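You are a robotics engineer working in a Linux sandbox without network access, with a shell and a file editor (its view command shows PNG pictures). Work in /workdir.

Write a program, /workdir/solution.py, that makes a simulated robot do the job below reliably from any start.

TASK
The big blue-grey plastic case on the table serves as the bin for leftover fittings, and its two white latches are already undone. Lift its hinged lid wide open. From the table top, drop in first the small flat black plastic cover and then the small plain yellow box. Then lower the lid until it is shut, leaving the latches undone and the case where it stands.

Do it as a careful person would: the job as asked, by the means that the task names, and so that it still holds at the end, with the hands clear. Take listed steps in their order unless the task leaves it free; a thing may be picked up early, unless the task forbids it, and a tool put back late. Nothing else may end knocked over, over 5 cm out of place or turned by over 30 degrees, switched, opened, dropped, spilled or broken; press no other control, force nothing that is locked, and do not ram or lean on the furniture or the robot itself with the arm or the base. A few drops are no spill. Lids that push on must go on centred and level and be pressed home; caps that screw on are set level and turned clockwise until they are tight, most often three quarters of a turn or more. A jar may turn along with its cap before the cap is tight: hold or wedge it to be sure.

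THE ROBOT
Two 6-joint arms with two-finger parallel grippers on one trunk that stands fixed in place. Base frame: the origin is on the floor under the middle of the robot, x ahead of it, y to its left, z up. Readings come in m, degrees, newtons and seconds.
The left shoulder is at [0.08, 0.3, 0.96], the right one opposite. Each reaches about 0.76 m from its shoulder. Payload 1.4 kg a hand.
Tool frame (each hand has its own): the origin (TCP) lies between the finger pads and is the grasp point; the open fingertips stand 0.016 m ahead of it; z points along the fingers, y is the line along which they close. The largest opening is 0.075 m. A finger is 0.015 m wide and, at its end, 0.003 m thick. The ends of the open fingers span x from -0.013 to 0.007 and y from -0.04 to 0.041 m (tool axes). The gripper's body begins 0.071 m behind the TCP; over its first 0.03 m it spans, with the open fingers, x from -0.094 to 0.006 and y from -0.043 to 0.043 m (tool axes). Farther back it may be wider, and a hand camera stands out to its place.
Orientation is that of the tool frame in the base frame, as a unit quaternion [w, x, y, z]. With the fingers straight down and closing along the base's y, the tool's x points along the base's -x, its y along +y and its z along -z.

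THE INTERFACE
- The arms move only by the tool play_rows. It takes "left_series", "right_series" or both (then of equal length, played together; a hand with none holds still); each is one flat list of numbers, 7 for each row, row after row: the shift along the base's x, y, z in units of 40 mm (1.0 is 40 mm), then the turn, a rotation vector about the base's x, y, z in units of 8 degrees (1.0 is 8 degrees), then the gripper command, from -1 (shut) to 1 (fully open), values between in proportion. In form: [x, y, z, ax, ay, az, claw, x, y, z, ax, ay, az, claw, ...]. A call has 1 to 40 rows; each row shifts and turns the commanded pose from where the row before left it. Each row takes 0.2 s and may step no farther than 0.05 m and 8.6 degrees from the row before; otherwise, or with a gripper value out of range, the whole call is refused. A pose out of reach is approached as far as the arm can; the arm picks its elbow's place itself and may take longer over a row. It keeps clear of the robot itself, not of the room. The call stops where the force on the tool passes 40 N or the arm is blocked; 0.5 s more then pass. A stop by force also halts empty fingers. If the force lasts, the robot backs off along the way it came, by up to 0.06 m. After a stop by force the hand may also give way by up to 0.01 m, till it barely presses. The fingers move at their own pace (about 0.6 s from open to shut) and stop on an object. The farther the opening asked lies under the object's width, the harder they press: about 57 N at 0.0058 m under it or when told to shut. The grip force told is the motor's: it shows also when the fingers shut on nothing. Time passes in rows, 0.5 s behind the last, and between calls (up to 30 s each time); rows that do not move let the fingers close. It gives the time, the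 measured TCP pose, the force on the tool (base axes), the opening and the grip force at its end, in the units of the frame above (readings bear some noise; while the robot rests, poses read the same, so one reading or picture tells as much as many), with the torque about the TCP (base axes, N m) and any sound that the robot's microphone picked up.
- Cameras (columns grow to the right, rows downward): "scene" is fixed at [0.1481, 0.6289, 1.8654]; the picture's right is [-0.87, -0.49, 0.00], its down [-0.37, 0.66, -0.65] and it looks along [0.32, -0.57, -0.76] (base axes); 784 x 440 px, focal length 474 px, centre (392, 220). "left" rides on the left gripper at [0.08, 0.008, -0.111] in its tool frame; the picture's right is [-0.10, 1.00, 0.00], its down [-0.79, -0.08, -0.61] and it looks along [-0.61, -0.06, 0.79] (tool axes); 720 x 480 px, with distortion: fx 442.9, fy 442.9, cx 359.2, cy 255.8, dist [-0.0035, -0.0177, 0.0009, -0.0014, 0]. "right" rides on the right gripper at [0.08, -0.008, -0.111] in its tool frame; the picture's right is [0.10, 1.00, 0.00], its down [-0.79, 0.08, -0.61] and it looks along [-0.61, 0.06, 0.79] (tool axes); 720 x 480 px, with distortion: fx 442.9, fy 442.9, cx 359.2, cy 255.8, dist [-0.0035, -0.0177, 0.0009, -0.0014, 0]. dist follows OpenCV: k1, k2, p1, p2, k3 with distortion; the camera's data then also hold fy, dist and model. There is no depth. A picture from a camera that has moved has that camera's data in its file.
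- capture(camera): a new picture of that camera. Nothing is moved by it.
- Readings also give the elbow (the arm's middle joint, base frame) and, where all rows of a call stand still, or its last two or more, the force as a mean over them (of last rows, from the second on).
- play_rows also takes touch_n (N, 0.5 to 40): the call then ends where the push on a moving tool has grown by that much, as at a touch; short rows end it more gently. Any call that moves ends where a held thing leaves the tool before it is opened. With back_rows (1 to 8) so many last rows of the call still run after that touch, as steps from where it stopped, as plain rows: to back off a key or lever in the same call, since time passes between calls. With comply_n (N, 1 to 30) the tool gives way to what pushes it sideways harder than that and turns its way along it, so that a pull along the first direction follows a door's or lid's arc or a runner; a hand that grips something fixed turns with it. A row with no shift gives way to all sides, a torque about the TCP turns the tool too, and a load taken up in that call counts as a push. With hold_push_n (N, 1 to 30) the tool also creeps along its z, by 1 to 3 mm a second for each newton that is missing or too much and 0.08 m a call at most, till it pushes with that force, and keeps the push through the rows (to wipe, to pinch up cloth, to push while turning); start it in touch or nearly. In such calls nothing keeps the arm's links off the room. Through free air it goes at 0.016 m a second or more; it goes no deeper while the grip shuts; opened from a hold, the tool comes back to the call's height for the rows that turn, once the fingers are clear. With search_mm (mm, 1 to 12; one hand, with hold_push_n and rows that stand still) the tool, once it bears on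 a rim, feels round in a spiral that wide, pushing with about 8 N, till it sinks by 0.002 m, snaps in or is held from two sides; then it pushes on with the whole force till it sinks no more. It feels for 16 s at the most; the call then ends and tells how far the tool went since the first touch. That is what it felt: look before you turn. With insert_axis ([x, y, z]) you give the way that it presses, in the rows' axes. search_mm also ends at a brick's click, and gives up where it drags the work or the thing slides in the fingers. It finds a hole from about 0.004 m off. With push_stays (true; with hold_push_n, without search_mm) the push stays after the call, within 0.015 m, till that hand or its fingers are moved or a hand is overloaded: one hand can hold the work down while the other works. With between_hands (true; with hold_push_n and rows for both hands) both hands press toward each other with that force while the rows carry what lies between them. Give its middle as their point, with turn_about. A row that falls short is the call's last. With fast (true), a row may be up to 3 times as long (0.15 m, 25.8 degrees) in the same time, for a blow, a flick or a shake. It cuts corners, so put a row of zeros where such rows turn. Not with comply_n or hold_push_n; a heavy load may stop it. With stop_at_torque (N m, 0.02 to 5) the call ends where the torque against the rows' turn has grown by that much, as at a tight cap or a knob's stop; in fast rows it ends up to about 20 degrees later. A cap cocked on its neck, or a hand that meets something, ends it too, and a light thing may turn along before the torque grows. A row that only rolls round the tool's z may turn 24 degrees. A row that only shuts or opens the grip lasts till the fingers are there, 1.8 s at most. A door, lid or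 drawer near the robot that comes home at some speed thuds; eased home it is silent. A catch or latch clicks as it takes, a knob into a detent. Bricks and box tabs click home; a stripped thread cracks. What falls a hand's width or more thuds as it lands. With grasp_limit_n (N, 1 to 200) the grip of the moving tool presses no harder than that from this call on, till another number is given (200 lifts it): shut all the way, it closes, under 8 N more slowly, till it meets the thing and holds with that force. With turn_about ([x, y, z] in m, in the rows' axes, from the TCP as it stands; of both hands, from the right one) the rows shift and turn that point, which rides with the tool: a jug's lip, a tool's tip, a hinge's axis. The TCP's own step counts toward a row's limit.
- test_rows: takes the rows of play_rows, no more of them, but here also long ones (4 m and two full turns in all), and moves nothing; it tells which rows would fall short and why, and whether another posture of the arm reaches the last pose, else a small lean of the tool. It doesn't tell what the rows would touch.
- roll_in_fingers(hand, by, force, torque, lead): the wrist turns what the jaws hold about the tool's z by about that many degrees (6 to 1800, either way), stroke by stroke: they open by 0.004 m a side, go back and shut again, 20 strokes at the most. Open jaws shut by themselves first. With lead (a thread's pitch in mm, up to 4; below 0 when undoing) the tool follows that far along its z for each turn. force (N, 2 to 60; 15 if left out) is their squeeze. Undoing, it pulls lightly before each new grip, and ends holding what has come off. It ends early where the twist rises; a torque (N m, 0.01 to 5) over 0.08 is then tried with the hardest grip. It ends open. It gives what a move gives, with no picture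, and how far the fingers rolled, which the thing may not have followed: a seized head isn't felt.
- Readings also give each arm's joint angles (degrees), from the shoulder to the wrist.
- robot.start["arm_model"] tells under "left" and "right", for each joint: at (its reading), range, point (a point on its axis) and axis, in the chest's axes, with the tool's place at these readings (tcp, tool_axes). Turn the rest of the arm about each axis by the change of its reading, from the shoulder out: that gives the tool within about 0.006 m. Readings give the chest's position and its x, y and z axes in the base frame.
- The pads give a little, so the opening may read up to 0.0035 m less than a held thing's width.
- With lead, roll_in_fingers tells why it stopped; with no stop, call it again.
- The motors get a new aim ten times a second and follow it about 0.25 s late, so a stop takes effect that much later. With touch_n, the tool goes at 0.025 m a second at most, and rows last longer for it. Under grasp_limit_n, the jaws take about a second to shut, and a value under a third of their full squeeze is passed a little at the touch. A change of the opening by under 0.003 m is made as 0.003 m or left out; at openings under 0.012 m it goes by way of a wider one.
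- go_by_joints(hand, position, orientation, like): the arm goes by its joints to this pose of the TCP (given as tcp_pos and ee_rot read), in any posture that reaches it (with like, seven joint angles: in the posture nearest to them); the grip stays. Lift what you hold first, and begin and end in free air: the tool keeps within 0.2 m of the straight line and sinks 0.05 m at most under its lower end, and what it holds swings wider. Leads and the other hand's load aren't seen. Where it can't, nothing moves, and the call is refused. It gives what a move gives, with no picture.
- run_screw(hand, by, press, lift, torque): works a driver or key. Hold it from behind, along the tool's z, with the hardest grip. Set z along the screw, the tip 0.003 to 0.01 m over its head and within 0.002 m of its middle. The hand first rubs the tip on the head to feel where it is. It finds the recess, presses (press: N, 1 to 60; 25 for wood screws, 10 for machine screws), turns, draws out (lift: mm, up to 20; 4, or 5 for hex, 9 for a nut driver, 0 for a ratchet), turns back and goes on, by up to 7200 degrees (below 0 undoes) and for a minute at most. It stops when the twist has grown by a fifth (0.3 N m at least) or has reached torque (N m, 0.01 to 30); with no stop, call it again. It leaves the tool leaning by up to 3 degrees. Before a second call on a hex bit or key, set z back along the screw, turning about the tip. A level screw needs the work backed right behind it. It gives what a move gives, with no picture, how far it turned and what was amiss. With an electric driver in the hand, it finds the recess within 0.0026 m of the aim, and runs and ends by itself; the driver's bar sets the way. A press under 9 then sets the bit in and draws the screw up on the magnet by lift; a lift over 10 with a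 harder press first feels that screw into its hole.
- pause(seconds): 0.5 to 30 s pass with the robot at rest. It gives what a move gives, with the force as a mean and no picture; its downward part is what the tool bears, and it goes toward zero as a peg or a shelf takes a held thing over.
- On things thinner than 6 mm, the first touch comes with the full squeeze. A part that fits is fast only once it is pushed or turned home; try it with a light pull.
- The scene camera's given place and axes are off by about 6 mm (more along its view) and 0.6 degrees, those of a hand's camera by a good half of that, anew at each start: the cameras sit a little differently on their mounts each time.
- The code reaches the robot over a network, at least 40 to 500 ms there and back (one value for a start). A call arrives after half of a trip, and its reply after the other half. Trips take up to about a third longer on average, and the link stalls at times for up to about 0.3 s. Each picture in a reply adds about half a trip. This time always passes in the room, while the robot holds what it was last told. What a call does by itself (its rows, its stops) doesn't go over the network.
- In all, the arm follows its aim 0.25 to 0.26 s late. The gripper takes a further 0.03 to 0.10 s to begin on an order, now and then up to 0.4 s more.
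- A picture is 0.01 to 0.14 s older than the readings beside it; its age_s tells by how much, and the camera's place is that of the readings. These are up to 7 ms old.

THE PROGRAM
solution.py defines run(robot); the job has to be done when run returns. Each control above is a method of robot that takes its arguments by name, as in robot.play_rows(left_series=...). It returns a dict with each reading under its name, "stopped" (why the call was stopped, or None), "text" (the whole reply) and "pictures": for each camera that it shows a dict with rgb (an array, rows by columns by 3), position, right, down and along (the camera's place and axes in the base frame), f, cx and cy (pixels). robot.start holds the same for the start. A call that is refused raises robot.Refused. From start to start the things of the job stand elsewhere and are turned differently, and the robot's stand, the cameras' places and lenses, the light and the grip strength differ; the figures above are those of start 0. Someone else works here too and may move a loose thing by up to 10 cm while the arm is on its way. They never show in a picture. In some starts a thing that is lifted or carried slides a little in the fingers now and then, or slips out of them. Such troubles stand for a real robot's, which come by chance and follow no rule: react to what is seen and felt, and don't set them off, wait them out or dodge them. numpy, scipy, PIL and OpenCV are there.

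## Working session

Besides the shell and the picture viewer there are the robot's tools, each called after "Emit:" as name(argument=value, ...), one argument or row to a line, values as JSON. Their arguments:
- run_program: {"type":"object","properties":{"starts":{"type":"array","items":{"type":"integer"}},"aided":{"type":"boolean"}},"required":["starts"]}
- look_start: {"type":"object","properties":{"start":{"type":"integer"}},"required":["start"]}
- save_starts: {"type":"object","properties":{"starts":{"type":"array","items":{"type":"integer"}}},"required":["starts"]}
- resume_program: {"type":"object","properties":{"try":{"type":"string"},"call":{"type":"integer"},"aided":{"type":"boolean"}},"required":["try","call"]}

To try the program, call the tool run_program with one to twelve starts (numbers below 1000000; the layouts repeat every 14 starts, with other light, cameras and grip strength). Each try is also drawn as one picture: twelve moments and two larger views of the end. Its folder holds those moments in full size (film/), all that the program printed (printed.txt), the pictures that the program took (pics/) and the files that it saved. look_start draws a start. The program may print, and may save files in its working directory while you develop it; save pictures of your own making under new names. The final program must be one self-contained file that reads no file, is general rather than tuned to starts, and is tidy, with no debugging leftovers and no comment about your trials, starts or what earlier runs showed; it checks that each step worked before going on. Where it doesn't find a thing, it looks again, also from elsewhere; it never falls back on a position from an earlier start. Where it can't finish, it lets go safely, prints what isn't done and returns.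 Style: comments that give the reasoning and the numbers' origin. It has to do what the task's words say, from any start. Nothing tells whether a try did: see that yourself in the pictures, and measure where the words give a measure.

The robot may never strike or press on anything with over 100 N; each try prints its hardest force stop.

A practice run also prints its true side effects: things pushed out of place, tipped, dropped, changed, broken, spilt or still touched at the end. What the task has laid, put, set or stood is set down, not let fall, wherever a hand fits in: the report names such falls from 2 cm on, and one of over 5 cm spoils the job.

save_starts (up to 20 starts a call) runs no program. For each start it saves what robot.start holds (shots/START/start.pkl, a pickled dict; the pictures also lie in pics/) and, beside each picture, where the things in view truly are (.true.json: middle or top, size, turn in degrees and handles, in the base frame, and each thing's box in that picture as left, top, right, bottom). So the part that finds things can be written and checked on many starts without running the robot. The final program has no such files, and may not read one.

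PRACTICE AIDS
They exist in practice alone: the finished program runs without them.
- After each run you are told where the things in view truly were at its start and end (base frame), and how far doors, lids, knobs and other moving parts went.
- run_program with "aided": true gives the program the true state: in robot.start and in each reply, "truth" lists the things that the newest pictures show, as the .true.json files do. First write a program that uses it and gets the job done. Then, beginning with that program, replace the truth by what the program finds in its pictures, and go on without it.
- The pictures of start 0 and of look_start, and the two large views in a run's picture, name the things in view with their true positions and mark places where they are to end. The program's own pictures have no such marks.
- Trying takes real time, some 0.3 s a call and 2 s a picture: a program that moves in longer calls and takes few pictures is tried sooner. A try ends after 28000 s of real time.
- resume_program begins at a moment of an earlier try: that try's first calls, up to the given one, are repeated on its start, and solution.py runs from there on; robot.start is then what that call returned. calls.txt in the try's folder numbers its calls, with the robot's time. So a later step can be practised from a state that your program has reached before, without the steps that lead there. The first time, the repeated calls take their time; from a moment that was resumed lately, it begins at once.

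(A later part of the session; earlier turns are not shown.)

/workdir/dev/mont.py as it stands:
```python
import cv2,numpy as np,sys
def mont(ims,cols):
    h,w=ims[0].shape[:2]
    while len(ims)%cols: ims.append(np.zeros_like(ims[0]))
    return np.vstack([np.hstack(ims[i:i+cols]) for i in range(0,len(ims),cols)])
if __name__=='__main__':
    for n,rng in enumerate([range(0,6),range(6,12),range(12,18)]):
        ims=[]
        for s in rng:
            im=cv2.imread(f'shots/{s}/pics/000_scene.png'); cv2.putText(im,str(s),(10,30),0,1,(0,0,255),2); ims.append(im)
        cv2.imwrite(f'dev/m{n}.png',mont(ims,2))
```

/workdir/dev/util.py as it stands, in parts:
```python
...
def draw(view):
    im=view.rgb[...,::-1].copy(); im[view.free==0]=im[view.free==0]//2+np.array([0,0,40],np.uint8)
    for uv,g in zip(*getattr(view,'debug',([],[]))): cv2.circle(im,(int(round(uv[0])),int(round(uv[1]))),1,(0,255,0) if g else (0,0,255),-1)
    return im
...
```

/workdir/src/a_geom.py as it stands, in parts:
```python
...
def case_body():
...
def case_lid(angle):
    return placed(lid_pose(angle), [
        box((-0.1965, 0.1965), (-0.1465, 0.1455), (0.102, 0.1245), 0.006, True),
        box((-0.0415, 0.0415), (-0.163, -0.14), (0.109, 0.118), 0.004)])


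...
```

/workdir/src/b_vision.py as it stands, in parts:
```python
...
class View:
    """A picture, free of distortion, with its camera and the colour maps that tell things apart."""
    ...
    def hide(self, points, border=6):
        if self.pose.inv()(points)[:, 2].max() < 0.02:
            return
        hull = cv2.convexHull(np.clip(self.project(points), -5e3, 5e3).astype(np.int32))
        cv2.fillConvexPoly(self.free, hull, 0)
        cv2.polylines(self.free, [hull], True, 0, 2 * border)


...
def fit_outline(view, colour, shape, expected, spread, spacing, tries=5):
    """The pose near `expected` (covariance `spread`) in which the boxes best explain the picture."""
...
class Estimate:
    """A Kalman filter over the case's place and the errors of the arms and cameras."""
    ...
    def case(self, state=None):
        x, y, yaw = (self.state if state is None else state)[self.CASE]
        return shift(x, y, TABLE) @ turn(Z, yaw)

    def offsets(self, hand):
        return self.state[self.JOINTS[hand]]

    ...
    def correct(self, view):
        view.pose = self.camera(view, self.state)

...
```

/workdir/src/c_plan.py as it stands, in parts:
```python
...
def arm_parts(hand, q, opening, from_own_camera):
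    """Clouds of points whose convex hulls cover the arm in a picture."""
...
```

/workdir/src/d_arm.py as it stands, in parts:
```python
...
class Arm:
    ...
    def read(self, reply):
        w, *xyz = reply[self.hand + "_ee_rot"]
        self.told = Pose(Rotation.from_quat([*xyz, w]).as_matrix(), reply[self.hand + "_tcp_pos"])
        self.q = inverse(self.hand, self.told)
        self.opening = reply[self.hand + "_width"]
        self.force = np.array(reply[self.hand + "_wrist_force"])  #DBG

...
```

```bash
cd /workdir; cat src/e_job.py dev/devhooks.py dev/mk.sh; tail -n 30 runs/008_start10/log.txt | cut -c1-900; tail -n 12 runs/008_start17/log.txt | cut -c1-900
```

```text
# ---------------------------------------------------------------- the job

def hook(angle, out=0.0):
    tip = lid_pose(angle)((-0.015, -0.153 - out, 0.109))
    return Pose(pos=tip) @ pointing(85, 76, 90) @ shift(0.001, OPENING / 2, -FINGERTIP)


def cage(angle, out=0.0):
    return lid_pose(angle) @ shift(-0.1665 - out, -0.072, 0.114) @ pointing(5, 90, 90)


def arc(start, end):
    return np.linspace(start, end, int(abs(end - start) / 2) + 2)[1:]


HANDOVER = 24
PARKED = {"left": shift(0.2, 0.42, 1.12) @ pointing(10, 45, 0),
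          "right": shift(0.2, -0.42, 1.12) @ pointing(-10, 45, 0)}
SQUEEZE = 12


class Job:
    def __init__(self, robot):
        self.robot, self.estimate = robot, Estimate()
        self.arms = {hand: Arm(robot, self.estimate, hand) for hand in BASES}
        self.left, self.right = self.arms["left"], self.arms["right"]
        self.case = self.estimate.case
        self.lid = 0
        self.calibrated = {"scene"}
        self.on_table, self.in_case = {}, []
        self.rng = np.random.default_rng(0)

    # ---- seeing

    def picture(self, name):
        """A new view from this camera, with the robot's own parts masked."""
        at_rest = self.robot.pause(seconds=0.5)
        for arm in self.arms.values():
            arm.read(at_rest)
        reply = self.robot.capture(camera=name)
        truths(reply)  #DBG
        own = self.arms.get(name)
        view = View(reply["pictures"][name], name, own and own.q)
        if name not in self.calibrated and self.estimate.see_fingers(view, own.opening):
            self.calibrated.add(name)
        self.estimate.correct(view)
        for arm in self.arms.values():
            for part in arm_parts(arm.hand, arm.angles(), arm.opening, arm is own):
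                view.hide(part)
        keep(self, view, reply)  #DBG
        return view

    def look(self, name, lid_angles=None):
        """A new view, and which of these lid angles it shows: None if it doesn't show the case."""
        view = self.picture(name)
        before = name != "scene" and self.case().inv() @ self.arms[name].pose()  #DBG
        angle = self.estimate.see_case(view, [self.lid] if lid_angles is None else lid_angles)
        note("LOOK", len(SHOTS), name, "seen", angle, "true", lidnow(), before and mm(before.step_to(self.case().inv() @ self.arms[name].pose()))); save(view)  #DBG
        return view, angle

    def sees_case(self, name):
        return self.look(name)[1] is not None

    # ---- getting about

    def scenery(self):
        return placed(self.case(), open_case() if self.lid > 90 else case_body() + case_lid(self.lid))

    def go(self, arm, goal, load=(), **options):
        """Swing to these joint angles, above all that may stand on the table and clear of the case."""
        points = np.vstack([hand_points(arm.opening), *load])
        arm.swing(route(arm.hand, arm.angles(), goal, points, self.scenery() + [layer(0.1)]), **options)

    def go_by_case(self, arm, pose):
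        self.go(arm, inverse(arm.hand, self.case() @ pose))

    def park(self, arm):
        if np.linalg.norm(arm.pose().pos - PARKED[arm.hand].pos) > 0.05:
            self.go(arm, inverse(arm.hand, PARKED[arm.hand]))

    def take_turn(self, hand):
        """One arm works over the table at a time."""
        self.park(self.left if hand == "right" else self.right)
        return self.arms[hand]

    def start(self):
        for arm in self.arms.values():
            arm.slide(shift(0, 0, 0.1) @ arm.pose())
            arm.swing([inverse(arm.hand, PARKED[arm.hand])])

    def find_case(self):
        view = self.picture("scene")
        self.estimate.restart_case(spot_case(view))
        if self.estimate.see_case(view, [0]) is None:
            raise Trouble("the case is not to be seen")

    # ---- the lid

    def hook_angle(self):
        _, v, z = (self.case().inv() @ self.right.pose())((0, -OPENING / 2, FINGERTIP)) - HINGE
        return np.degrees(np.arctan2(z, -v)) - 1.5

    def lead(self, arm, hold, start, end, pace):
        arm.follow(inverse(arm.hand, self.case() @ hold(arc(start, end))), pace=pace)
        note("lead", arm.hand, hold.__name__, round(start, 1), round(end, 1), mm((self.case() @ hold(end)).step_to(arm.pose())), arm.force, "hook", round(self.hook_angle(), 1))  #DBG

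    def lift_by_tab(self, below, target):
        """Put the right hand's lower finger under the tab, and lift the lid to the target angle."""
        self.right.slide(self.case() @ hook(below), pace=0.01)
        self.right.settle(self.case() @ hook(below))
        asked = below
        while (missing := target - self.hook_angle()) > 1:
            if asked - self.hook_angle() > 25:
                raise Trouble("the lid does not give way")
            step = min(missing, 8)
            self.lead(self.right, hook, asked, asked + step, 0.01)
            asked += step
        return asked

    def open_lid(self):
        left, right = self.left, self.right
        self.go_by_case(right, shift(0.03, -0.42, 0.19) @ pointing(80, 25, 0))
        self.look("right")
        self.go_by_case(left, shift(-0.26, -0.05, 0.22) @ pointing(0, 40, 0))
        self.look("left")
        self.go_by_case(left, cage(HANDOVER, 0.08))
        self.look("left")
        self.go_by_case(right, hook(8, 0.09))
        right.slide(self.case() @ hook(1, 0.075))
        self.look("right")
        right.slide(self.case() @ hook(-1, 0.032))
        self.look("right")
        asked = self.lift_by_tab(-2.1, HANDOVER)
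        angle = self.hook_angle()
        _, self.lid = self.look("left", [0, angle - 6, angle - 3, angle, angle + 3])
        left.slide(self.case() @ cage(angle), pace=0.015)
        left.set_grip(0.042)
        self.lead(left, cage, angle, angle + 10, 0.01)
        self.lead(right, hook, asked, angle - 4, 0.01)
        right.slide(self.case() @ hook(angle - 4, 0.08))
        self.lead(left, cage, angle + 10, WIDE_OPEN - 1, 0.015)
        left.set_grip(OPENING)
        left.slide(self.case() @ cage(WIDE_OPEN - 1, 0.09))
        self.lid = WIDE_OPEN
        self.estimate.loosen_case()
        self.park(left)
        self.park(right)
        self.look("scene", [0, 50, 70, 85, 92, 96, 100])

    def shut_lid(self):
        left, right = self.left, self.right
        self.park(right)
        left.grip = right.grip = OPENING
        self.go_by_case(left, shift(-0.26, -0.05, 0.22) @ pointing(0, 40, 0))
        self.look("left")
        self.go_by_case(left, cage(WIDE_OPEN - 1, 0.08))
        self.look("left", [92, 96, 100])
        left.slide(self.case() @ cage(WIDE_OPEN - 1), pace=0.015)
        left.set_grip(0.042)
        self.lead(left, cage, WIDE_OPEN - 1, HANDOVER + 2, 0.015)
        left.set_grip(OPENING)
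        self.lid = HANDOVER - 5
        self.estimate.loosen_case()
        self.go_by_case(right, hook(self.lid, 0.11))
        _, self.lid = self.look("right", np.arange(12, 28, 2))
        right.slide(self.case() @ hook(self.lid - 3, 0.04))
        _, self.lid = self.look("right", self.lid + np.arange(-2, 3))
        asked = self.lift_by_tab(self.lid - 3, HANDOVER + 2)
        left.slide(self.case() @ cage(HANDOVER + 2, 0.09))
        self.lead(right, hook, asked, 10, 0.01)
        self.lead(right, hook, 10, -2.1, 0.005)
        right.slide(self.case() @ hook(-1.5, 0.04))
        self.lid = 0
        self.look("right", [0, 1, 2, 3, 5, 8, 12, 18, 25])
        right.slide(self.case() @ hook(8, 0.09))
        self.park(left)
        self.park(right)

    # ---- the two things

    def look_at(self, target):
        """A view of this point from whichever hand sees it best."""
        options = {hand: viewpoint(hand, target, self.scenery(), self.rng) for hand in BASES}
        hand = min(options, key=lambda hand: options[hand][0])
        if options[hand][0] == np.inf:
            return None
        arm = self.take_turn(hand)
        arm.grip = OPENING
        self.go(arm, options[hand][1])
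        return self.look(hand)[0]

    def find(self, thing, near):
        """The thing as a box on the table; the search begins near this point."""
        places = [near] + [self.case()((u, v, 0.02)) for u, v in SEARCH]
        visited = []
        while places and len(visited) < 24:
            place = places.pop(0)
            if any(np.linalg.norm(place - other) < 0.03 for other in visited):
                continue
            visited.append(place)
            view = self.look_at(place)
            seen = view and spot_thing(view, thing, self.scenery())
            note("FIND", thing.name, place * 1e3, seen and (seen.sure, thing_error(self, thing, seen.box))); save(view)  #DBG
            if seen and seen.sure:
                return seen.box
            if seen:
                places.insert(0, seen.box.pose.pos)
        return None

    def choose_grasp(self, thing):
        """The grasp that is easiest, counting also how well that hand can then put the thing in."""
        resting = self.on_table[thing]
        others = [b for other, b in self.on_table.items() if other != thing]
        plans = []
        for hand in BASES:
            for grasp in grasps(hand, resting, self.scenery() + others):
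                held = resting._replace(pose=grasp.pose.inv() @ resting.pose)
                spot = spot_in_case(hand, held, grasp.width, self.case(), self.scenery() + self.in_case)
                note("   plan", hand, round(grasp.cost * 1e3), round(spot.cost * 1e3), grasp.way[0], spot.way[0])  #DBG
                if spot.cost < 1 and hand == FORCE.get(thing.colour, hand):  #DBG
                    plans.append((grasp.cost + spot.cost, grasp, held, spot))
        return min(plans, key=lambda plan: plan[0])[1:] if plans else None

    def pick(self, thing, grasp):
        """Close on the thing; False if it is no longer there or the fingers miss it."""
        arm, resting = self.take_turn(grasp.hand), self.on_table[thing]
        arm.grip = grasp.width + SLACK
        self.go(arm, grasp.way[-1])
        arm.swing(grasp.way[-2:1:-1], 3)
        view, _ = self.look(arm.hand)
        seen = examine(view, thing, resting)
        moved = resting.pose.step_to(seen.box.pose)
        note("PRE", seen.sure, mm(moved), thing_error(self, thing, seen.box)); save(view)  #DBG
        if seen.sure and np.linalg.norm(moved[:3]) < 0.015 and abs(moved[5]) < 12:
            goal = seen.box.pose @ resting.pose.inv() @ grasp.pose
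            arm.slide(goal @ shift(0, 0, -0.025), pace=0.015)
            arm.slide(goal @ shift(0, 0, -0.008), pace=0.01)
            arm.settle(goal @ shift(0, 0, -0.008), 0.002)
            arm.settle(goal)
            self.picture(arm.hand)  #DBG
            arm.set_grip(0, grasp_limit_n=SQUEEZE)
            note("GRIP", arm.opening, grasp.width, arm.force)  #DBG
            if abs(arm.opening - grasp.width) < 0.007:
                return True
            arm.set_grip(grasp.width + SLACK)
        arm.swing(grasp.way[1:], 3)
        return False

    def stow(self, thing):
        near = self.case()((0.03, -0.29, 0.02))
        if thing in self.on_table:
            near = self.on_table[thing].pose.pos
        for _ in range(8):
            self.on_table[thing] = self.find(thing, near)
            if self.on_table[thing] is None:
                raise Trouble(f"the {thing.name} is not to be found")
            near = self.on_table[thing].pose.pos
            plan = self.choose_grasp(thing)
            if plan is None:
                raise Trouble("no grasp")
            grasp, held, spot = plan
            if not self.pick(thing, grasp):
                continue
            arm = self.arms[grasp.hand]
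            try:
                arm.swing(grasp.way[1:], 3, pace=0.025)
                self.picture(arm.hand)  #DBG
                self.go(arm, spot.way[-1], [surface(held)], step=3, pace=0.025)
                arm.swing(spot.way[-2::-1], 2, pace=0.015)
            except Stopped:
                note("SLIP", arm.opening, self.case().inv()(arm.pose().pos) * 1e3)  #DBG
                near = arm.pose().pos * (1, 1, 0) + (TABLE + 0.02) * Z
                arm.set_grip(OPENING)
                arm.swing([raised(arm.hand, arm.angles(), hand_points(OPENING))])
                continue
            self.picture(arm.hand); note("PUT", self.case().inv()(spot.middle) * 1e3, mm(forward(arm.hand, spot.way[0]).step_to(arm.pose())), arm.opening, arm.force, true_in_case(thing))  #DBG
            arm.set_grip(grasp.width + RELEASE)
            arm.swing(spot.way[1:], 3, pace=0.025)
            self.look_at(spot.middle); note("LIES", true_in_case(thing))  #DBG
            del self.on_table[thing]
            self.in_case.append(Box(Pose(pos=spot.middle * (1, 1, 0) + TABLE * Z), np.array([0.035, 0.035, 0.04]), 0, False))
            return
        raise Trouble(f"the {thing.name} would not stay in the fingers")


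SEARCH = [(0.03, -0.29), (-0.05, -0.23), (0.15, -0.25), (-0.03, -0.38), (-0.15, -0.28), (0.27, -0.2)]


def run(robot):
    job = Job(robot)
    try:
        job.start()
        job.find_case()
        job.open_lid()
        job.on_table[YELLOW_BOX] = job.find(YELLOW_BOX, job.case()((0, -0.25, 0.02)))
        job.stow(COVER)
        job.stow(YELLOW_BOX)
        job.shut_lid()
    finally:
        dump()  #DBG
import pickle, os, json
np.set_printoptions(precision=1,suppress=True,linewidth=170)
LAG=[]; SHOTS=[]; TRUTH={}
FORCE=json.load(open('/workdir/dev/force.json'))
_log=open('log.txt','w')
def note(*a): print(*a,file=_log,flush=True)
def mm(d): return np.r_[d[:3]*1e3,d[3:]]
def draw(view):
    im=view.rgb[...,::-1].copy(); im[view.free==0]=im[view.free==0]//4*3+np.array([0,0,20],np.uint8)
    dbg=getattr(view,'debug',([],[]))
    if getattr(view,'fits',None): dbg=max(view.fits,key=lambda f:f[0])[1]
    for uv,g in zip(*dbg): cv2.circle(im,(int(round(uv[0])),int(round(uv[1]))),1,(0,255,0) if g else (0,0,255),-1)
    return im
def save(view):
    if view is not None: cv2.imwrite(f'v{len(SHOTS):02d}{"t" if getattr(view,"fits",None) else ""}.jpg',draw(view))
def truths(rep):
    for t in rep.get('truth') or []: TRUTH[t['name']]=t
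def lidnow(): return TRUTH.get('hinge case lid',{}).get('now')
def keep(job,view,reply):
    pic=dict(reply['pictures'][view.name]); pic['rgb']=cv2.imencode('.png',np.asarray(pic['rgb']))[1]
    SHOTS.append(dict(pic=pic,name=view.name,q=view.q,state=job.estimate.state.copy(),spread=job.estimate.spread.copy(),lid=job.lid,
        arms={h:(a.q,a.opening) for h,a in job.arms.items()},truth=dict(TRUTH)))
    cv2.imwrite(f'v{len(SHOTS):02d}.jpg',np.asarray(view.rgb)[...,::-1])
def _true(thing):
    t=TRUTH.get({'black':'stay cover','yellow':'bit box'}[thing.colour]); c=TRUTH.get('hinge case')
    if t and c: return (shift(*c['centre'][:2],TABLE)@turn(Z,c['yaw'])).inv()@shift(*t['centre'])@turn(Z,t['yaw']),t
    return None,None
def thing_error(job,thing,b):
    p,t=_true(thing); r=job.case().inv()@b.pose
    return (str(b.half*1e3),str(r.pos*1e3),round(yaw_of(r)))+(() if p is None else ('err',str((r.pos-p.pos)*1e3),round((yaw_of(r)-yaw_of(p)+90)%180-90),t['tilt']))
def true_in_case(thing):
    p,t=_true(thing); return p and (str(p.pos*1e3),round(yaw_of(p)),t['tilt'],t['foot_top_z'])
def dump(): pickle.dump(dict(shots=SHOTS,lag=LAG),open('log.pkl','wb'))
# mk.sh [extra]: development build;  mk.sh final: the clean program
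cd /workdir
S="src/a_geom.py src/b_vision.py src/c_plan.py src/d_arm.py src/e_job.py"
if [ "$1" = final ]; then cat $S | grep -v '#DBG$' > solution.py
else (cat $S dev/devhooks.py; [ -n "$1" ] && cat dev/$1.py) > solution.py; fi
python3 -c "import ast;ast.parse(open('solution.py').read())"
LOOK 8 right seen 0 true -0.0 [ 0.4 -0.   0.4 -0.  -0.1  0.2]
   fits right blue {0.0: (113, 0.9)}
LOOK 9 right seen 0 true -0.0 [-1.3  2.9  0.2  0.3  0.1  0.2]
   fits right blue {0.0: (164, 0.88)}
LOOK 10 right seen 0 true -0.0 [ 1.4  0.2 -0.7 -0.1 -0.  -0.4]
   fits right blue {0.0: (57, 0.7)}
LOOK 11 right seen 0 true -0.0 [ 0.1 -0.9 -2.4 -0.3 -0.1  0. ]
   fits right blue {0.0: (150, 0.84)}
LOOK 12 right seen 0 true -0.0 [-0.5  0.5  1.3  0.1 -0.2  0.1]
STOP clock: 75.5
left_tcp_pos: [0.2013, 0.4207, 1.117]
left_ee_rot: [0.377, -0.077, 0.923, 0.027]
left_wrist_force: [0.3, 0.2, 0.6]
left_torque: [0.02, 0.04, 0.06]
left_width: 0.0751
left_finger_force: 0.1
left_joint angles: [-62.0, -32.2, 0.0, 100.3, 81.4, 56.0, -42.9]
left_elbow: [0.0029, 0.193, 1.1831]
right_tcp_pos: [0.2505, 0.1079, 1.0831]
right_ee_rot: [-0.354, 0.756, -0.48, 0.27]
right_wrist_force: [0.6, -6.0, -3.1]
right_torque: [0.03, 0.06, 0.03]
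right_width: 0.0751
right_finger_force: 0.1
right_joint angles: [83.1, 21.8, 0.0, 73.2, 53.9, 135.3, -45.2]
right_elbow: [0.0739, -0.1833, 1.205]
right hand out of reach, approached as far as the arm can: row 10 (row 10: the arm would meet the other arm; short by 0.016 m and 2.0 degrees)
right joints allow a turn about the tool's z of: [170.0, 0.0]
chest position: [0.0001, -0.0, 0.96]
chest axes: [[1.0, 0.0, 0.0], [0.0, 1.0, 0.0], [0.0, 0.0, 1.0]]
right_tcp_pos: [0.202, 0.1035, 1.034]
right_ee_rot: [0.419, -0.051, 0.907, 0.012]
right_wrist_force: [1.6, -4.4, -2.3]
right_torque: [0.03, 0.06, -0.02]
right_width: 0.0749
right_finger_force: 0.1
right_joint angles: [83.6, 25.8, 0.0, 66.5, 74.8, 138.3, 71.4]
right_elbow: [0.0749, -0.1661, 1.198]
right hand out of reach, approached as far as the arm can: row 13 (row 13: the arm would meet the other arm; short by 0.024 m and 7.0 degrees)
right joints allow a turn about the tool's z of: [40.0, 0.0]
chest position: [-0.0001, 0.0001, 0.96]
chest axes: [[1.0, 0.0, 0.0], [0.0, 1.0, 0.0], [0.0, 0.0, 1.0]]
```

View /workdir/start0/pics/000_scene.png

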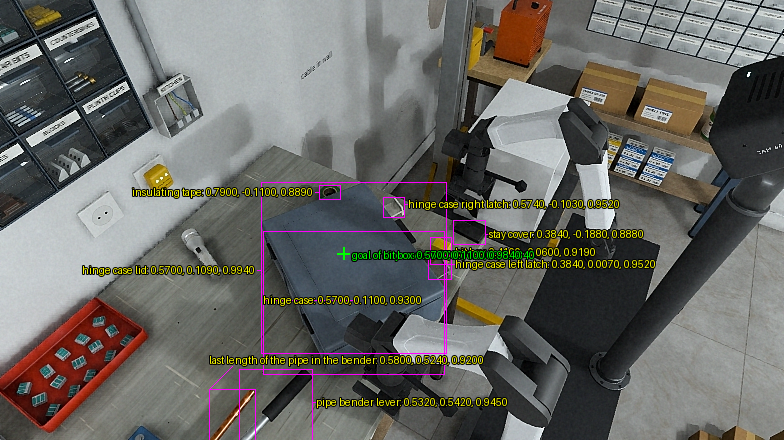

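```bash
cd /workdir; cat dev/x_cal.py; cat dev/show.py dev/util.py; cat shots/0/pics/*scene.true.json | head -c 3500; ls runs/007_start10 runs/007_start10/film
```

```text
def run(robot):
    j=Job(robot); rng=np.random.default_rng(int(abs(robot.start['right_tcp_pos'][0])*1e4))
    try:
        j.start(); j.find_case()
        j.go_by_case(j.right, shift(0.03, -0.42, 0.19) @ pointing(80, 25, 0)); j.look('right')
        j.go_by_case(j.left, shift(-0.26, -0.05, 0.22) @ pointing(0, 40, 0)); j.look('left')
        for hand in ('right','left'):
            arm=j.take_turn(hand); n=0
            while n<16:
                tg=j.case()([(-.13,-.16,.08),(0,-.16,.1),(.12,-.16,.08),(-.19,-.14,.1),(-.05,-.22,.04)][rng.integers(5)])
                lean,side,roll,d=rng.uniform((-5,-50,-110,.2),(85,50,110,.36))
                t=wrist_turns(hand,tg,lean,side,roll); eye=tg-d*t(SIGHT); q=inverse(hand,Pose(t.rot,eye-t(CAMERA)))
                if joint_room(q)<3 or clearance(hand,q,hand_points(OPENING),j.scenery()+[layer(.09)])<.03: continue
                e=j.case().inv()(eye)
                if e[1]>-.17: continue
                j.go(arm,q); j.look(hand); n+=1
    finally: dump()
import cv2,sys,numpy as np
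sys.path.insert(0,'/workdir/dev')
from mont import mont
# show.py cols scale files...
cols=int(sys.argv[1]); sc=float(sys.argv[2]); ims=[]
for f in sys.argv[3:]:
    im=cv2.imread(f); c=np.zeros((480,784,3),np.uint8)
    if im.shape[0]>480 or im.shape[1]>784:
        k=min(480/im.shape[0],784/im.shape[1]); im=cv2.resize(im,None,fx=k,fy=k,interpolation=cv2.INTER_AREA)
    c[:im.shape[0],:im.shape[1]]=im[:480,:784]
    c=cv2.resize(c,None,fx=sc,fy=sc,interpolation=cv2.INTER_AREA if sc<1 else cv2.INTER_CUBIC)
    cv2.putText(c,'/'.join(f.split('/')[-3:]).replace('/pics','').replace('/film',''),(4,14),0,0.45,(0,255,255),1); ims.append(c)
cv2.imwrite('/workdir/dev/z.png',mont(ims,cols))
import pickle,json,time,glob,sys
sys.path.insert(0,"/workdir/dev")
VERB=[False]
def note(*a):
    if VERB[0]: print(*a)
for f in ('a_geom','b_vision'): exec(open(f'/workdir/src/{f}.py').read())
np.set_printoptions(precision=1,suppress=True,linewidth=170)
def read_pose(st,h):
    w,*v=st[h+'_ee_rot']; return Pose(Rotation.from_quat([*v,w]).as_matrix(),st[h+'_tcp_pos'])
def draw(view):
    im=view.rgb[...,::-1].copy(); im[view.free==0]=im[view.free==0]//2+np.array([0,0,40],np.uint8)
    for uv,g in zip(*getattr(view,'debug',([],[]))): cv2.circle(im,(int(round(uv[0])),int(round(uv[1]))),1,(0,255,0) if g else (0,0,255),-1)
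    return im
def true_case(t):
    c=t['hinge case']; return shift(*c['centre'][:2],TABLE)@turn(Z,c['yaw'])
def mm(d): return np.r_[d[:3]*1e3,d[3:]]
def yawof(p): return np.degrees(np.arctan2(p.rot[1,0],p.rot[0,0]))
{"time_s": 0.0, "things": [{"name": "hinge case lid", "centre": [0.57, 0.109, 0.994], "handles": [[0.492, -0.025, 0.993]], "moves": "turns", "axis": [-0.87, 0.5, 0.0], "pivot": [0.644, 0.238, 0.981], "now": -0.0, "shut_open": [0.0, 100.0], "box": [261, 182, 446, 353]}, {"name": "stay cover", "centre": [0.384, -0.188, 0.888], "size": [0.08, 0.04, 0.016], "yaw": 175.0, "tilt": 0, "foot_top_z": [0.88, 0.896], "box": [453, 220, 485, 244]}, {"name": "hinge case", "centre": [0.57, 0.11, 0.93], "size": [0.39, 0.29, 0.1], "yaw": -30.0, "tilt": 0, "foot_top_z": [0.88, 0.98], "box": [263, 231, 444, 374]}, {"name": "bit box", "centre": [0.41, -0.06, 0.919], "size": [0.042, 0.03, 0.078], "yaw": -180.0, "tilt": 0, "foot_top_z": [0.88, 0.958], "box": [430, 237, 451, 264]}, {"name": "hinge case right latch", "centre": [0.574, -0.103, 0.952], "handles": [[0.565, -0.118, 0.945]], "moves": "turns", "axis": [0.87, -0.5, 0.0], "pivot": [0.594, -0.069, 0.954], "now": 80.0, "shut_open": [0.0, 80.0], "box": [383, 197, 404, 217]}, {"name": "hinge case left latch", "centre": [0.384, 0.007, 0.952], "handles": [[0.375, -0.008, 0.945]], "moves": "turns", "axis": [0.87, -0.5, 0.0], "pivot": [0.403, 0.041, 0.954], "now": 80.0, "shut_open": [0.0, 80.0], "box": [428, 255, 451, 279]}, {"name": "socket parts drawer", "centre": [0.524, 0.107, 0.749], "handles": [[0.338, 0.107, 0.752]], "moves": "slides", "axis": [-1.0, 0.0, 0.0], "now": 0.0, "shut_open": [0.0, 0.372]}, {"name": "pipe bender lever", "centre": [0.532, 0.542, 0.945], "handles": [[0.505, 0.425, 0.945]], "moves": "turns", "axis":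 [0.0, 0.0, 1.0], "pivot": [0.64, 0.69, 0.94], "now": 0.0, "shut_open": [0.0, 100.0], "box": [239, 369, 312, 440]}, {"name": "last length of the pipe in the bender", "centre": [0.58, 0.524, 0.92], "moves": "turns", "axis": [0.0, 0.0, 1.0], "pivot": [0.58, 0.596, 0.92], "now": 0.0, "shut_open": [0.0, 30.0], "box": [209, 389, 255, 440]}, {"name": "breakers drawer", "centre": [0.524, 0.562, 0.749], "handles": [[0.338, 0.562, 0.752]], "moves": "slides", "axis": [-1.0, 0.0, 0.0], "now": 0.0, "shut_open": [0.0, 0.372]}, {"name": "insulating tape", "centre": [0.79, -0.11, 0.889], "size": [0.062, 0.062, 0.019], "yaw": -90.0, "tilt": 0, "foot_top_z": [0.88, 0.899], "box": [319, 185, 340, 199]}]}runs/007_start10:
calls.txt
film
film.png
log.pkl
log.txt
pics
printed.txt
solution.py
v01.jpg
v02.jpg
v03.jpg
v04.jpg
v05.jpg
v06.jpg
v07.jpg
v08.jpg
v09.jpg
v09t.jpg
v10.jpg
v10t.jpg
v11.jpg
v11t.jpg
v12.jpg
v12t.jpg
v13.jpg
v13t.jpg
v14.jpg
v15.jpg
v16.jpg
v17.jpg
v18.jpg
v18t.jpg
v19.jpg
v19t.jpg
v20.jpg
v21.jpg
v22.jpg
v23.jpg
v24.jpg
v25.jpg
v26.jpg
v27.jpg

runs/007_start10/film:
00_0s.png
01_12s.png
02_35s.png
03_51s.png
04_73s.png
05_87s.png
06_119s.png
07_142s.png
08_171s.png
09_208s.png
10_256s.png
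11_285s.png
```

View /workdir/runs/007_start10/film.png

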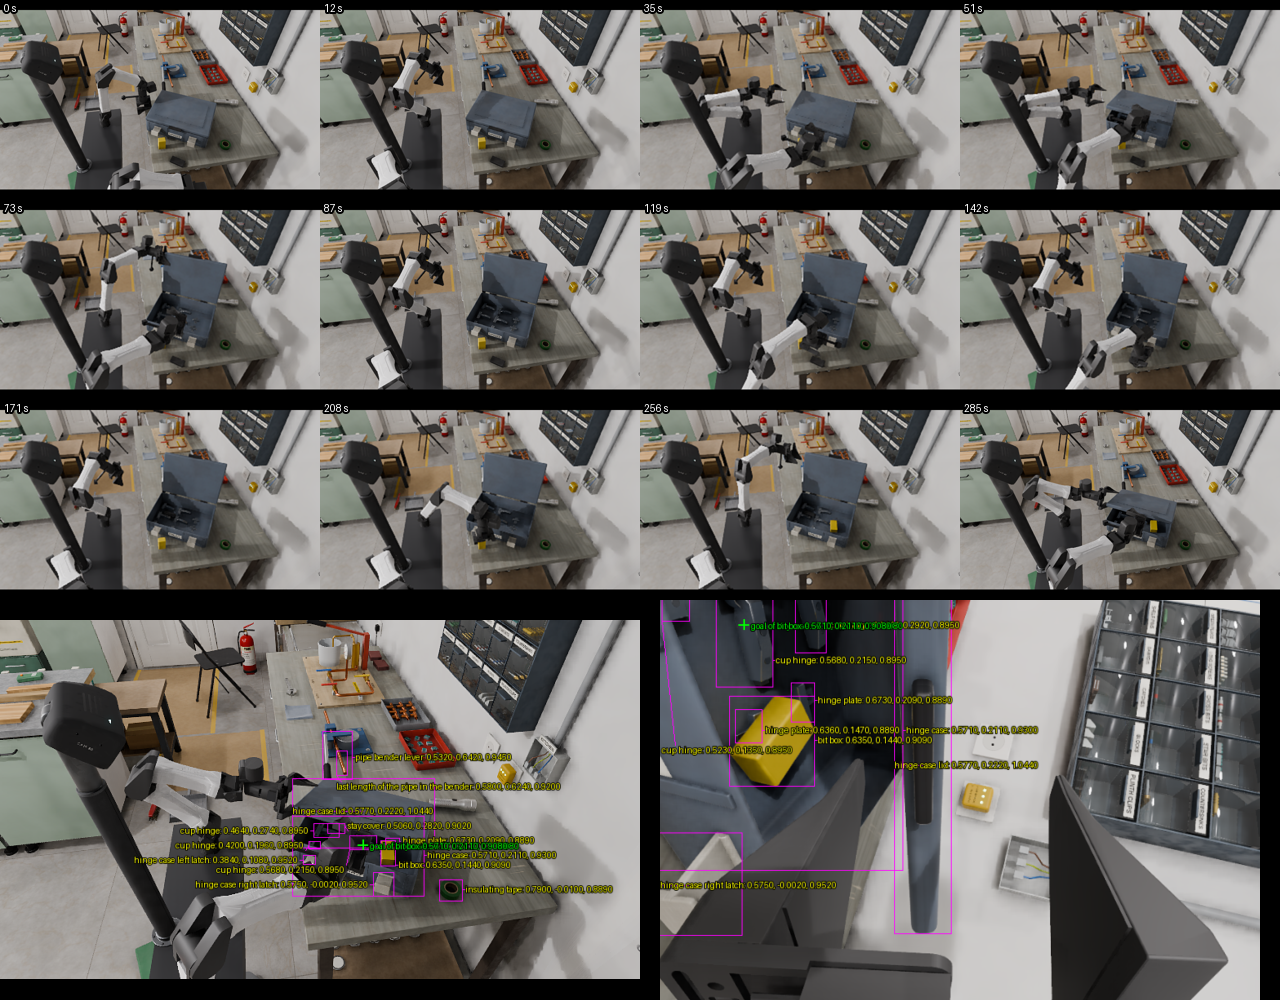

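```bash
cd /workdir; grep -v "   cand\|   plan" runs/007_start10/log.txt | cut -c1-220; cat dev/ba.py | head -80
```

```text
   fits scene blue {0.0: (97, 1.0)}
   fits right black {0.1: (61, 0.76)}
   fits right blue {0.0: (142, 0.91)}
LOOK 2 right seen 0 true -0.0 [-8.9 19.  -1.4  0.1  3.1 -3.9]
   fits left black {0.1: (80, 1.0)}
   fits left blue {0.0: (114, 0.91)}
LOOK 3 left seen 0 true -0.0 [-8.6  6.2  4.4  1.6 -1.   1.4]
   fits left blue {0.0: (72, 0.88)}
LOOK 4 left seen 0 true -0.0 [-2.8 -1.7 -0.5 -0.7 -0.1 -0.6]
   fits right blue {0.0: (145, 0.85)}
LOOK 5 right seen 0 true -0.0 [ 0.9  4.  -2.2 -0.7  0.   0. ]
   fits right blue {0.0: (149, 0.85)}
LOOK 6 right seen 0 true -0.0 [-0.8  1.  -0.2 -0.1 -0.1  0.1]
   settle [ 0.8  0.3  3.   0.3 -0.4 -0. ] [-3.3 -3.3 -0.2]
   settle [0.8 0.4 0.5 0.2 0.  0.1] [-2.5 -1.2  0.8]
lead right hook -2.1 5.9 [ -0.6  -2.5 -31.6  -2.4   3.6  -0.3] [-0.6 -0.4 -5. ] hook -0.2
lead right hook 5.9 13.9 [ -1.4  -5.8 -43.1  -3.9   5.5  -0.2] [-0.5 -3.3 -5.2] hook 5.4
lead right hook 13.9 21.9 [ -2.4  -5.9 -20.7  -2.4   2.8  -0. ] [-1.8 -4.1 -3.2] hook 17.6
lead right hook 21.9 28.3 [ -1.   -6.6 -17.8  -2.4   2.5  -0. ] [-10.   -9.1  -6.3] hook 24.5
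   fits left blue {0.0: (7, 0.09), 18.5: (83, 0.55), 21.5: (79, 0.73), 24.5: (88, 0.87), 27.5: (79, 0.81)}
LOOK 7 left seen 24.495845422511096 true 24.9 [-1.8  2.  -1.7 -0.1  0.2 -0.2]
lead left cage 24.5 34.5 [ -4.3  -7.1 -18.9  -0.1   3.   -1.7] [-1.9 -1.2 -3.3] hook 24.8
lead right hook 28.3 20.5 [ 1.   2.1 -7.6 -0.6  0.8  0.1] [5.  5.2 2.3] hook 19.3
lead left cage 34.5 99 [-1.1 -4.5  2.6  0.6 -0.4 -0.4] [0.8 1.  1.2] hook 20.4
   fits scene blue {0.0: (57, 0.59), 50.0: (98, 0.59), 70.0: (111, 0.72), 85.0: (123, 0.79), 92.0: (125, 0.81), 96.0: (145, 0.95), 100.0: (137, 0.9)}
LOOK 8 scene seen 96 true 97.4 False
   fits left blue {100.0: (0, 0.0)}
LOOK 9 left seen None true 97.4 [0. 0. 0. 0. 0. 0.]
FIND yellow box [454.8  -1.1 900. ] (np.True_, ('[21. 15. 39.]', '[ -50.5 -234.6   38.2]', -151, 'err', '[ 3.  -7.4 -0.8]', -1, 0))
   fits left blue {100.0: (0, 0.0)}
LOOK 10 left seen None true 97.4 [0. 0. 0. 0. 0. 0.]
FIND black cover [460.7 -50.7 900. ] (np.True_, ('[40. 20.  8.]', '[  75.8 -298.2    8. ]', 174, 'err', '[11.8 -9.5 -0. ]', 0, 0))
   fits right blue {100.0: (15, 0.94)}
LOOK 11 right seen None true 97.4 [0. 0. 0. 0. 0. 0.]
PRE False [-12.1   8.9   1.4   0.    0.   -4.1] ('[40. 20.  8.]', '[  60.8 -296.6    9.4]', 170, 'err', '[-3.1 -7.8  1.4]', -4, 0)
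   fits right blue {100.0: (31, 0.6)}
LOOK 12 right seen None true 97.4 [0. 0. 0. 0. 0. 0.]
FIND black cover [496.2 -80.7 888. ] (np.True_, ('[40. 20.  8.]', '[  56.  -296.7    8. ]', 174, 'err', '[-8. -8. -0.]', 0, 0))
   fits right blue {100.0: (30, 0.71)}
LOOK 13 right seen None true 97.4 [0. 0. 0. 0. 0. 0.]
PRE True [ 1.2 -3.3 -2.7  0.   0.  -0.3] ('[40. 20.  8.]', '[  58.7 -299.     5.3]', 174, 'err', '[ -5.2 -10.3  -2.7]', 0, 0)
   settle [-0.   0.4 -0.2  0.2 -0.2 -0.1] [-5.9 -2.3 -0.7]
   settle [-0.8  1.1  1.  -0.2  0.1 -0. ] [-2.9 -1.4 -0.1]
   settle [ 0.4 -0.5  0.3 -0.2  0.1 -0. ] [-0.7  0.1  0.7]
GRIP 0.0394 0.039999999999999994 [2.3 1.8 2.3]
PUT [-112.1   -4.9  102.3] [-2.7  0.9  5.6  0.5 -0.2 -0.2] 0.0394 [-4.8 -7.6 -1.1] ('[-114.7    0.7  106. ]', -179, 56, [0.958, 1.014])
   fits left blue {100.0: (96, 0.72)}
LOOK 17 left seen 100 true 97.4 [ 2.   3.7 -4.6 -0.1  0.5  0.1]
LIES ('[-91.4  30.4  23. ]', -180, 33, [0.885, 0.92])
   fits right blue {100.0: (41, 0.76)}
LOOK 18 right seen 100 true 97.4 [ 0.   1.9  0.3  0.2 -0.1  0.3]
FIND yellow box [418.7  37.6 918.2] (np.True_, ('[21. 15. 39.]', '[ -60.5 -229.6   38. ]', 31, 'err', '[-7.  -2.3 -1. ]', 1, 0))
   fits left blue {100.0: (19, 0.86)}
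LOOK 19 left seen None true 97.4 [0. 0. 0. 0. 0. 0.]
PRE True [ 8.  -6.6 -3.8  0.   0.  -0.4] ('[21. 15. 39.]', '[ -50.2 -231.3   34.2]', 30, 'err', '[ 3.3 -4.1 -4.8]', 0, 0)
   settle [-0.9 -0.1  0.7 -0.1 -0.1  0.1] [0.3 0.6 1.9]
   settle [ 0.2  0.1  0.1  0.  -0.  -0. ] [1.5 0.9 1.1]
GRIP 0.0418 0.04200000000000001 [-3.8  2.6  0.8]
PUT [ 89.1 -20.1  62.9] [-4.2  2.5 -8.   0.4  1.6 -0.1] 0.0418 [-5.   1.5  0.1] ('[ 81.6 -23.3  57. ]', 176, 71, [0.901, 0.972])
   fits left blue {100.0: (81, 0.95)}
LOOK 23 left seen 100 true 97.7 [-0.1 -0.1 -0.6 -0.1  0.2 -0.1]
LIES ('[ 89.8 -25.5  29. ]', -164, 90, [0.894, 0.924])
   fits left blue {100.0: (170, 0.98)}
LOOK 24 left seen 100 true 97.7 [ 0.3  0.4  0.  -0.3 -0.2 -0.3]
   fits left blue {92.0: (3, 0.04), 96.0: (17, 0.47), 100.0: (11, 0.3)}
LOOK 25 left seen None true 97.7 [0. 0. 0. 0. 0. 0.]
lead left cage 99 26 [-0.7 -0.2  1.6 -0.4  0.4 -0.3] [-2.   2.5  0.8] hook 6.3
   fits right blue {12.0: (41, 0.34), 14.0: (26, 0.22), 16.0: (50, 0.4), 18.0: (58, 0.42), 20.0: (72, 0.62), 22.0: (65, 0.52), 24.0: (76, 0.42), 26.0: (61, 0.34)}
LOOK 26 right seen 20 true 20.2 [ 8.5  0.5 -3.  -0.3  0.   0.7]
   fits right blue {18.0: (42, 0.33), 19.0: (59, 0.48), 20.0: (59, 0.47), 21.0: (41, 0.33), 22.0: (43, 0.28)}
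LOOK 27 right seen None true 20.1 [0. 0. 0. 0. 0. 0.]
import sys,pickle,time; sys.path.insert(0,'/workdir/dev')
from vis import *
from scipy.spatial import cKDTree
np.set_printoptions(precision=1,suppress=True,linewidth=160)
D=dict(DIM); D.update(hl=.055,h0=.025,h1=.016); keys=[k for k in D if k not in('bu','pt','ht')]
views=[]
for s,i,A,fr,n in pickle.load(open('dev/fit1.pkl','rb')):
    e=pickle.load(open(f'runs/003_start{s}/log.pkl','rb'))[i]
    if e['cam']=='scene' or (s==3 and e['tag']=='cage'): continue
    views.append([hand_view(e),A,s,i])
def resid(v,A,parts,obs,on,oi):
    P,N,I=outline(parts,A.inv()(v.pose.t),.002); P=A(P); N=N@A.R.T
    uv=v.project(P); n=v.project(P+1e-3*N)-uv; n/=np.linalg.norm(n,axis=1)[:,None]
    d,j=cKDTree(np.c_[uv,n*30,I*30]).query(np.c_[obs,on*30,oi*30]); return ((obs-uv[j])*n[j]).sum(1),d<12
for it,rg in enumerate([8,8,6,5,4,3]):
    H=np.zeros((len(keys),)*2); g=np.zeros(len(keys)); parts=case_parts(D); fr=[]
    for V in views:
        v,A=V[:2]; sig=np.r_[[.03]*3,[.1]*3]
        A,f,_,_=refine(v,v.blue,parts,A,A,v.tool.t,sig,.005,(5,3,3)); V[1]=A; fr.append(f)
        _,_,_,info=refine(v,v.blue,parts,A,A,v.tool.t,sig*1e-4,.005,(rg,))
        k=info['strength']>.25; obs=(info['uv']+info['n']*info['off'][:,None])[k]; a=(obs,info['n'][k],info['I'][k])
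        r,ok=resid(v,A,parts,*a); cols=[]
        for key in keys:
            D2=dict(D); D2[key]+=3e-4; r2,o2=resid(v,A,case_parts(D2),*a); cols.append((r2-r)/3e-4); ok&=o2&(abs(r2-r)<3)
        for e in np.eye(6):
            r2,o2=resid(v,nudge(2e-4*e,v.tool.t)@A,parts,*a); cols.append((r2-r)/2e-4); ok&=o2&(abs(r2-r)<3)
        J=np.array(cols).T; w=ok/(1+(r/(rg*.4))**2); Hf=J.T@(J*w[:,None]); gf=J.T@(w*r); m=len(keys)
        Hi=np.linalg.inv(Hf[m:,m:]+np.diag(sig**-2.)); H+=Hf[:m,:m]-Hf[:m,m:]@Hi@Hf[m:,:m]; g+=gf[:m]-Hf[:m,m:]@Hi@gf[m:]
    x=-np.linalg.solve(H+np.eye(len(keys))/.0005**2,g)
    for k,dx in zip(keys,x): D[k]+=dx
    print(it,round(np.mean(fr),3),{k:round(float(x)*1e3,1) for k,x in D.items()} if it in(0,3,5) else '')
pickle.dump(D,open('dev/dim.pkl','wb'))
```

```bash
cd /workdir; cat > dev/data.py <<'EOF'
exec(open('/workdir/dev/util.py').read())
for f in ('c_plan',): exec(open(f'/workdir/src/{f}.py').read())
def load(run):
    return pickle.load(open(f'/workdir/runs/{run}/log.pkl','rb'))
def view_of(s,state=None):
    pic=dict(s['pic']); pic['rgb']=cv2.imdecode(pic['rgb'],cv2.IMREAD_COLOR)
    v=View(pic,s['name'],s['q']); e=Estimate(); st=s['state'] if state is None else state
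    n=min(len(st),len(e.state)); e.state[:n]=st[:n]; e.correct(v)
    for h,(q,o) in s['arms'].items():
        for part in arm_parts(h,q+e.offsets(h),o,h==s['name']): v.hide(part)
    return v,e
def true_lid(s): return s['truth'].get('hinge case lid',{}).get('now')
EOF
cat > dev/t1.py <<'EOF'
exec(open('/workdir/dev/data.py').read())
sh=load('008_start5')['shots']
for i in (3,5,8,12,20,24,27,30):
    v,e=view_of(sh[i],sh[i+1]['state'])
    shape=partial(outline,case_body()+case_lid(0))
    f=fit_outline(v,'blue',shape,e.case(),np.diag([.01]*3+[2]*3)**2,.005)
    print(i,f.matches,f.share); cv2.imwrite(f'/tmp/a{i:02d}.png',draw(v))
EOF
python3 dev/t1.py; python3 dev/show.py 3 0.8 /tmp/a0[358].png /tmp/a12.png /tmp/a2[047].png /tmp/a30.png runs/007_start10/v27.jpg
```

```text
3 180 0.656934306569343
5 223 0.802158273381295
8 156 0.8432432432432433
12 105 0.8015267175572519
20 239 0.8327526132404182
24 175 0.8620689655172413
27 190 0.7661290322580645
30 214 0.8663967611336032
```

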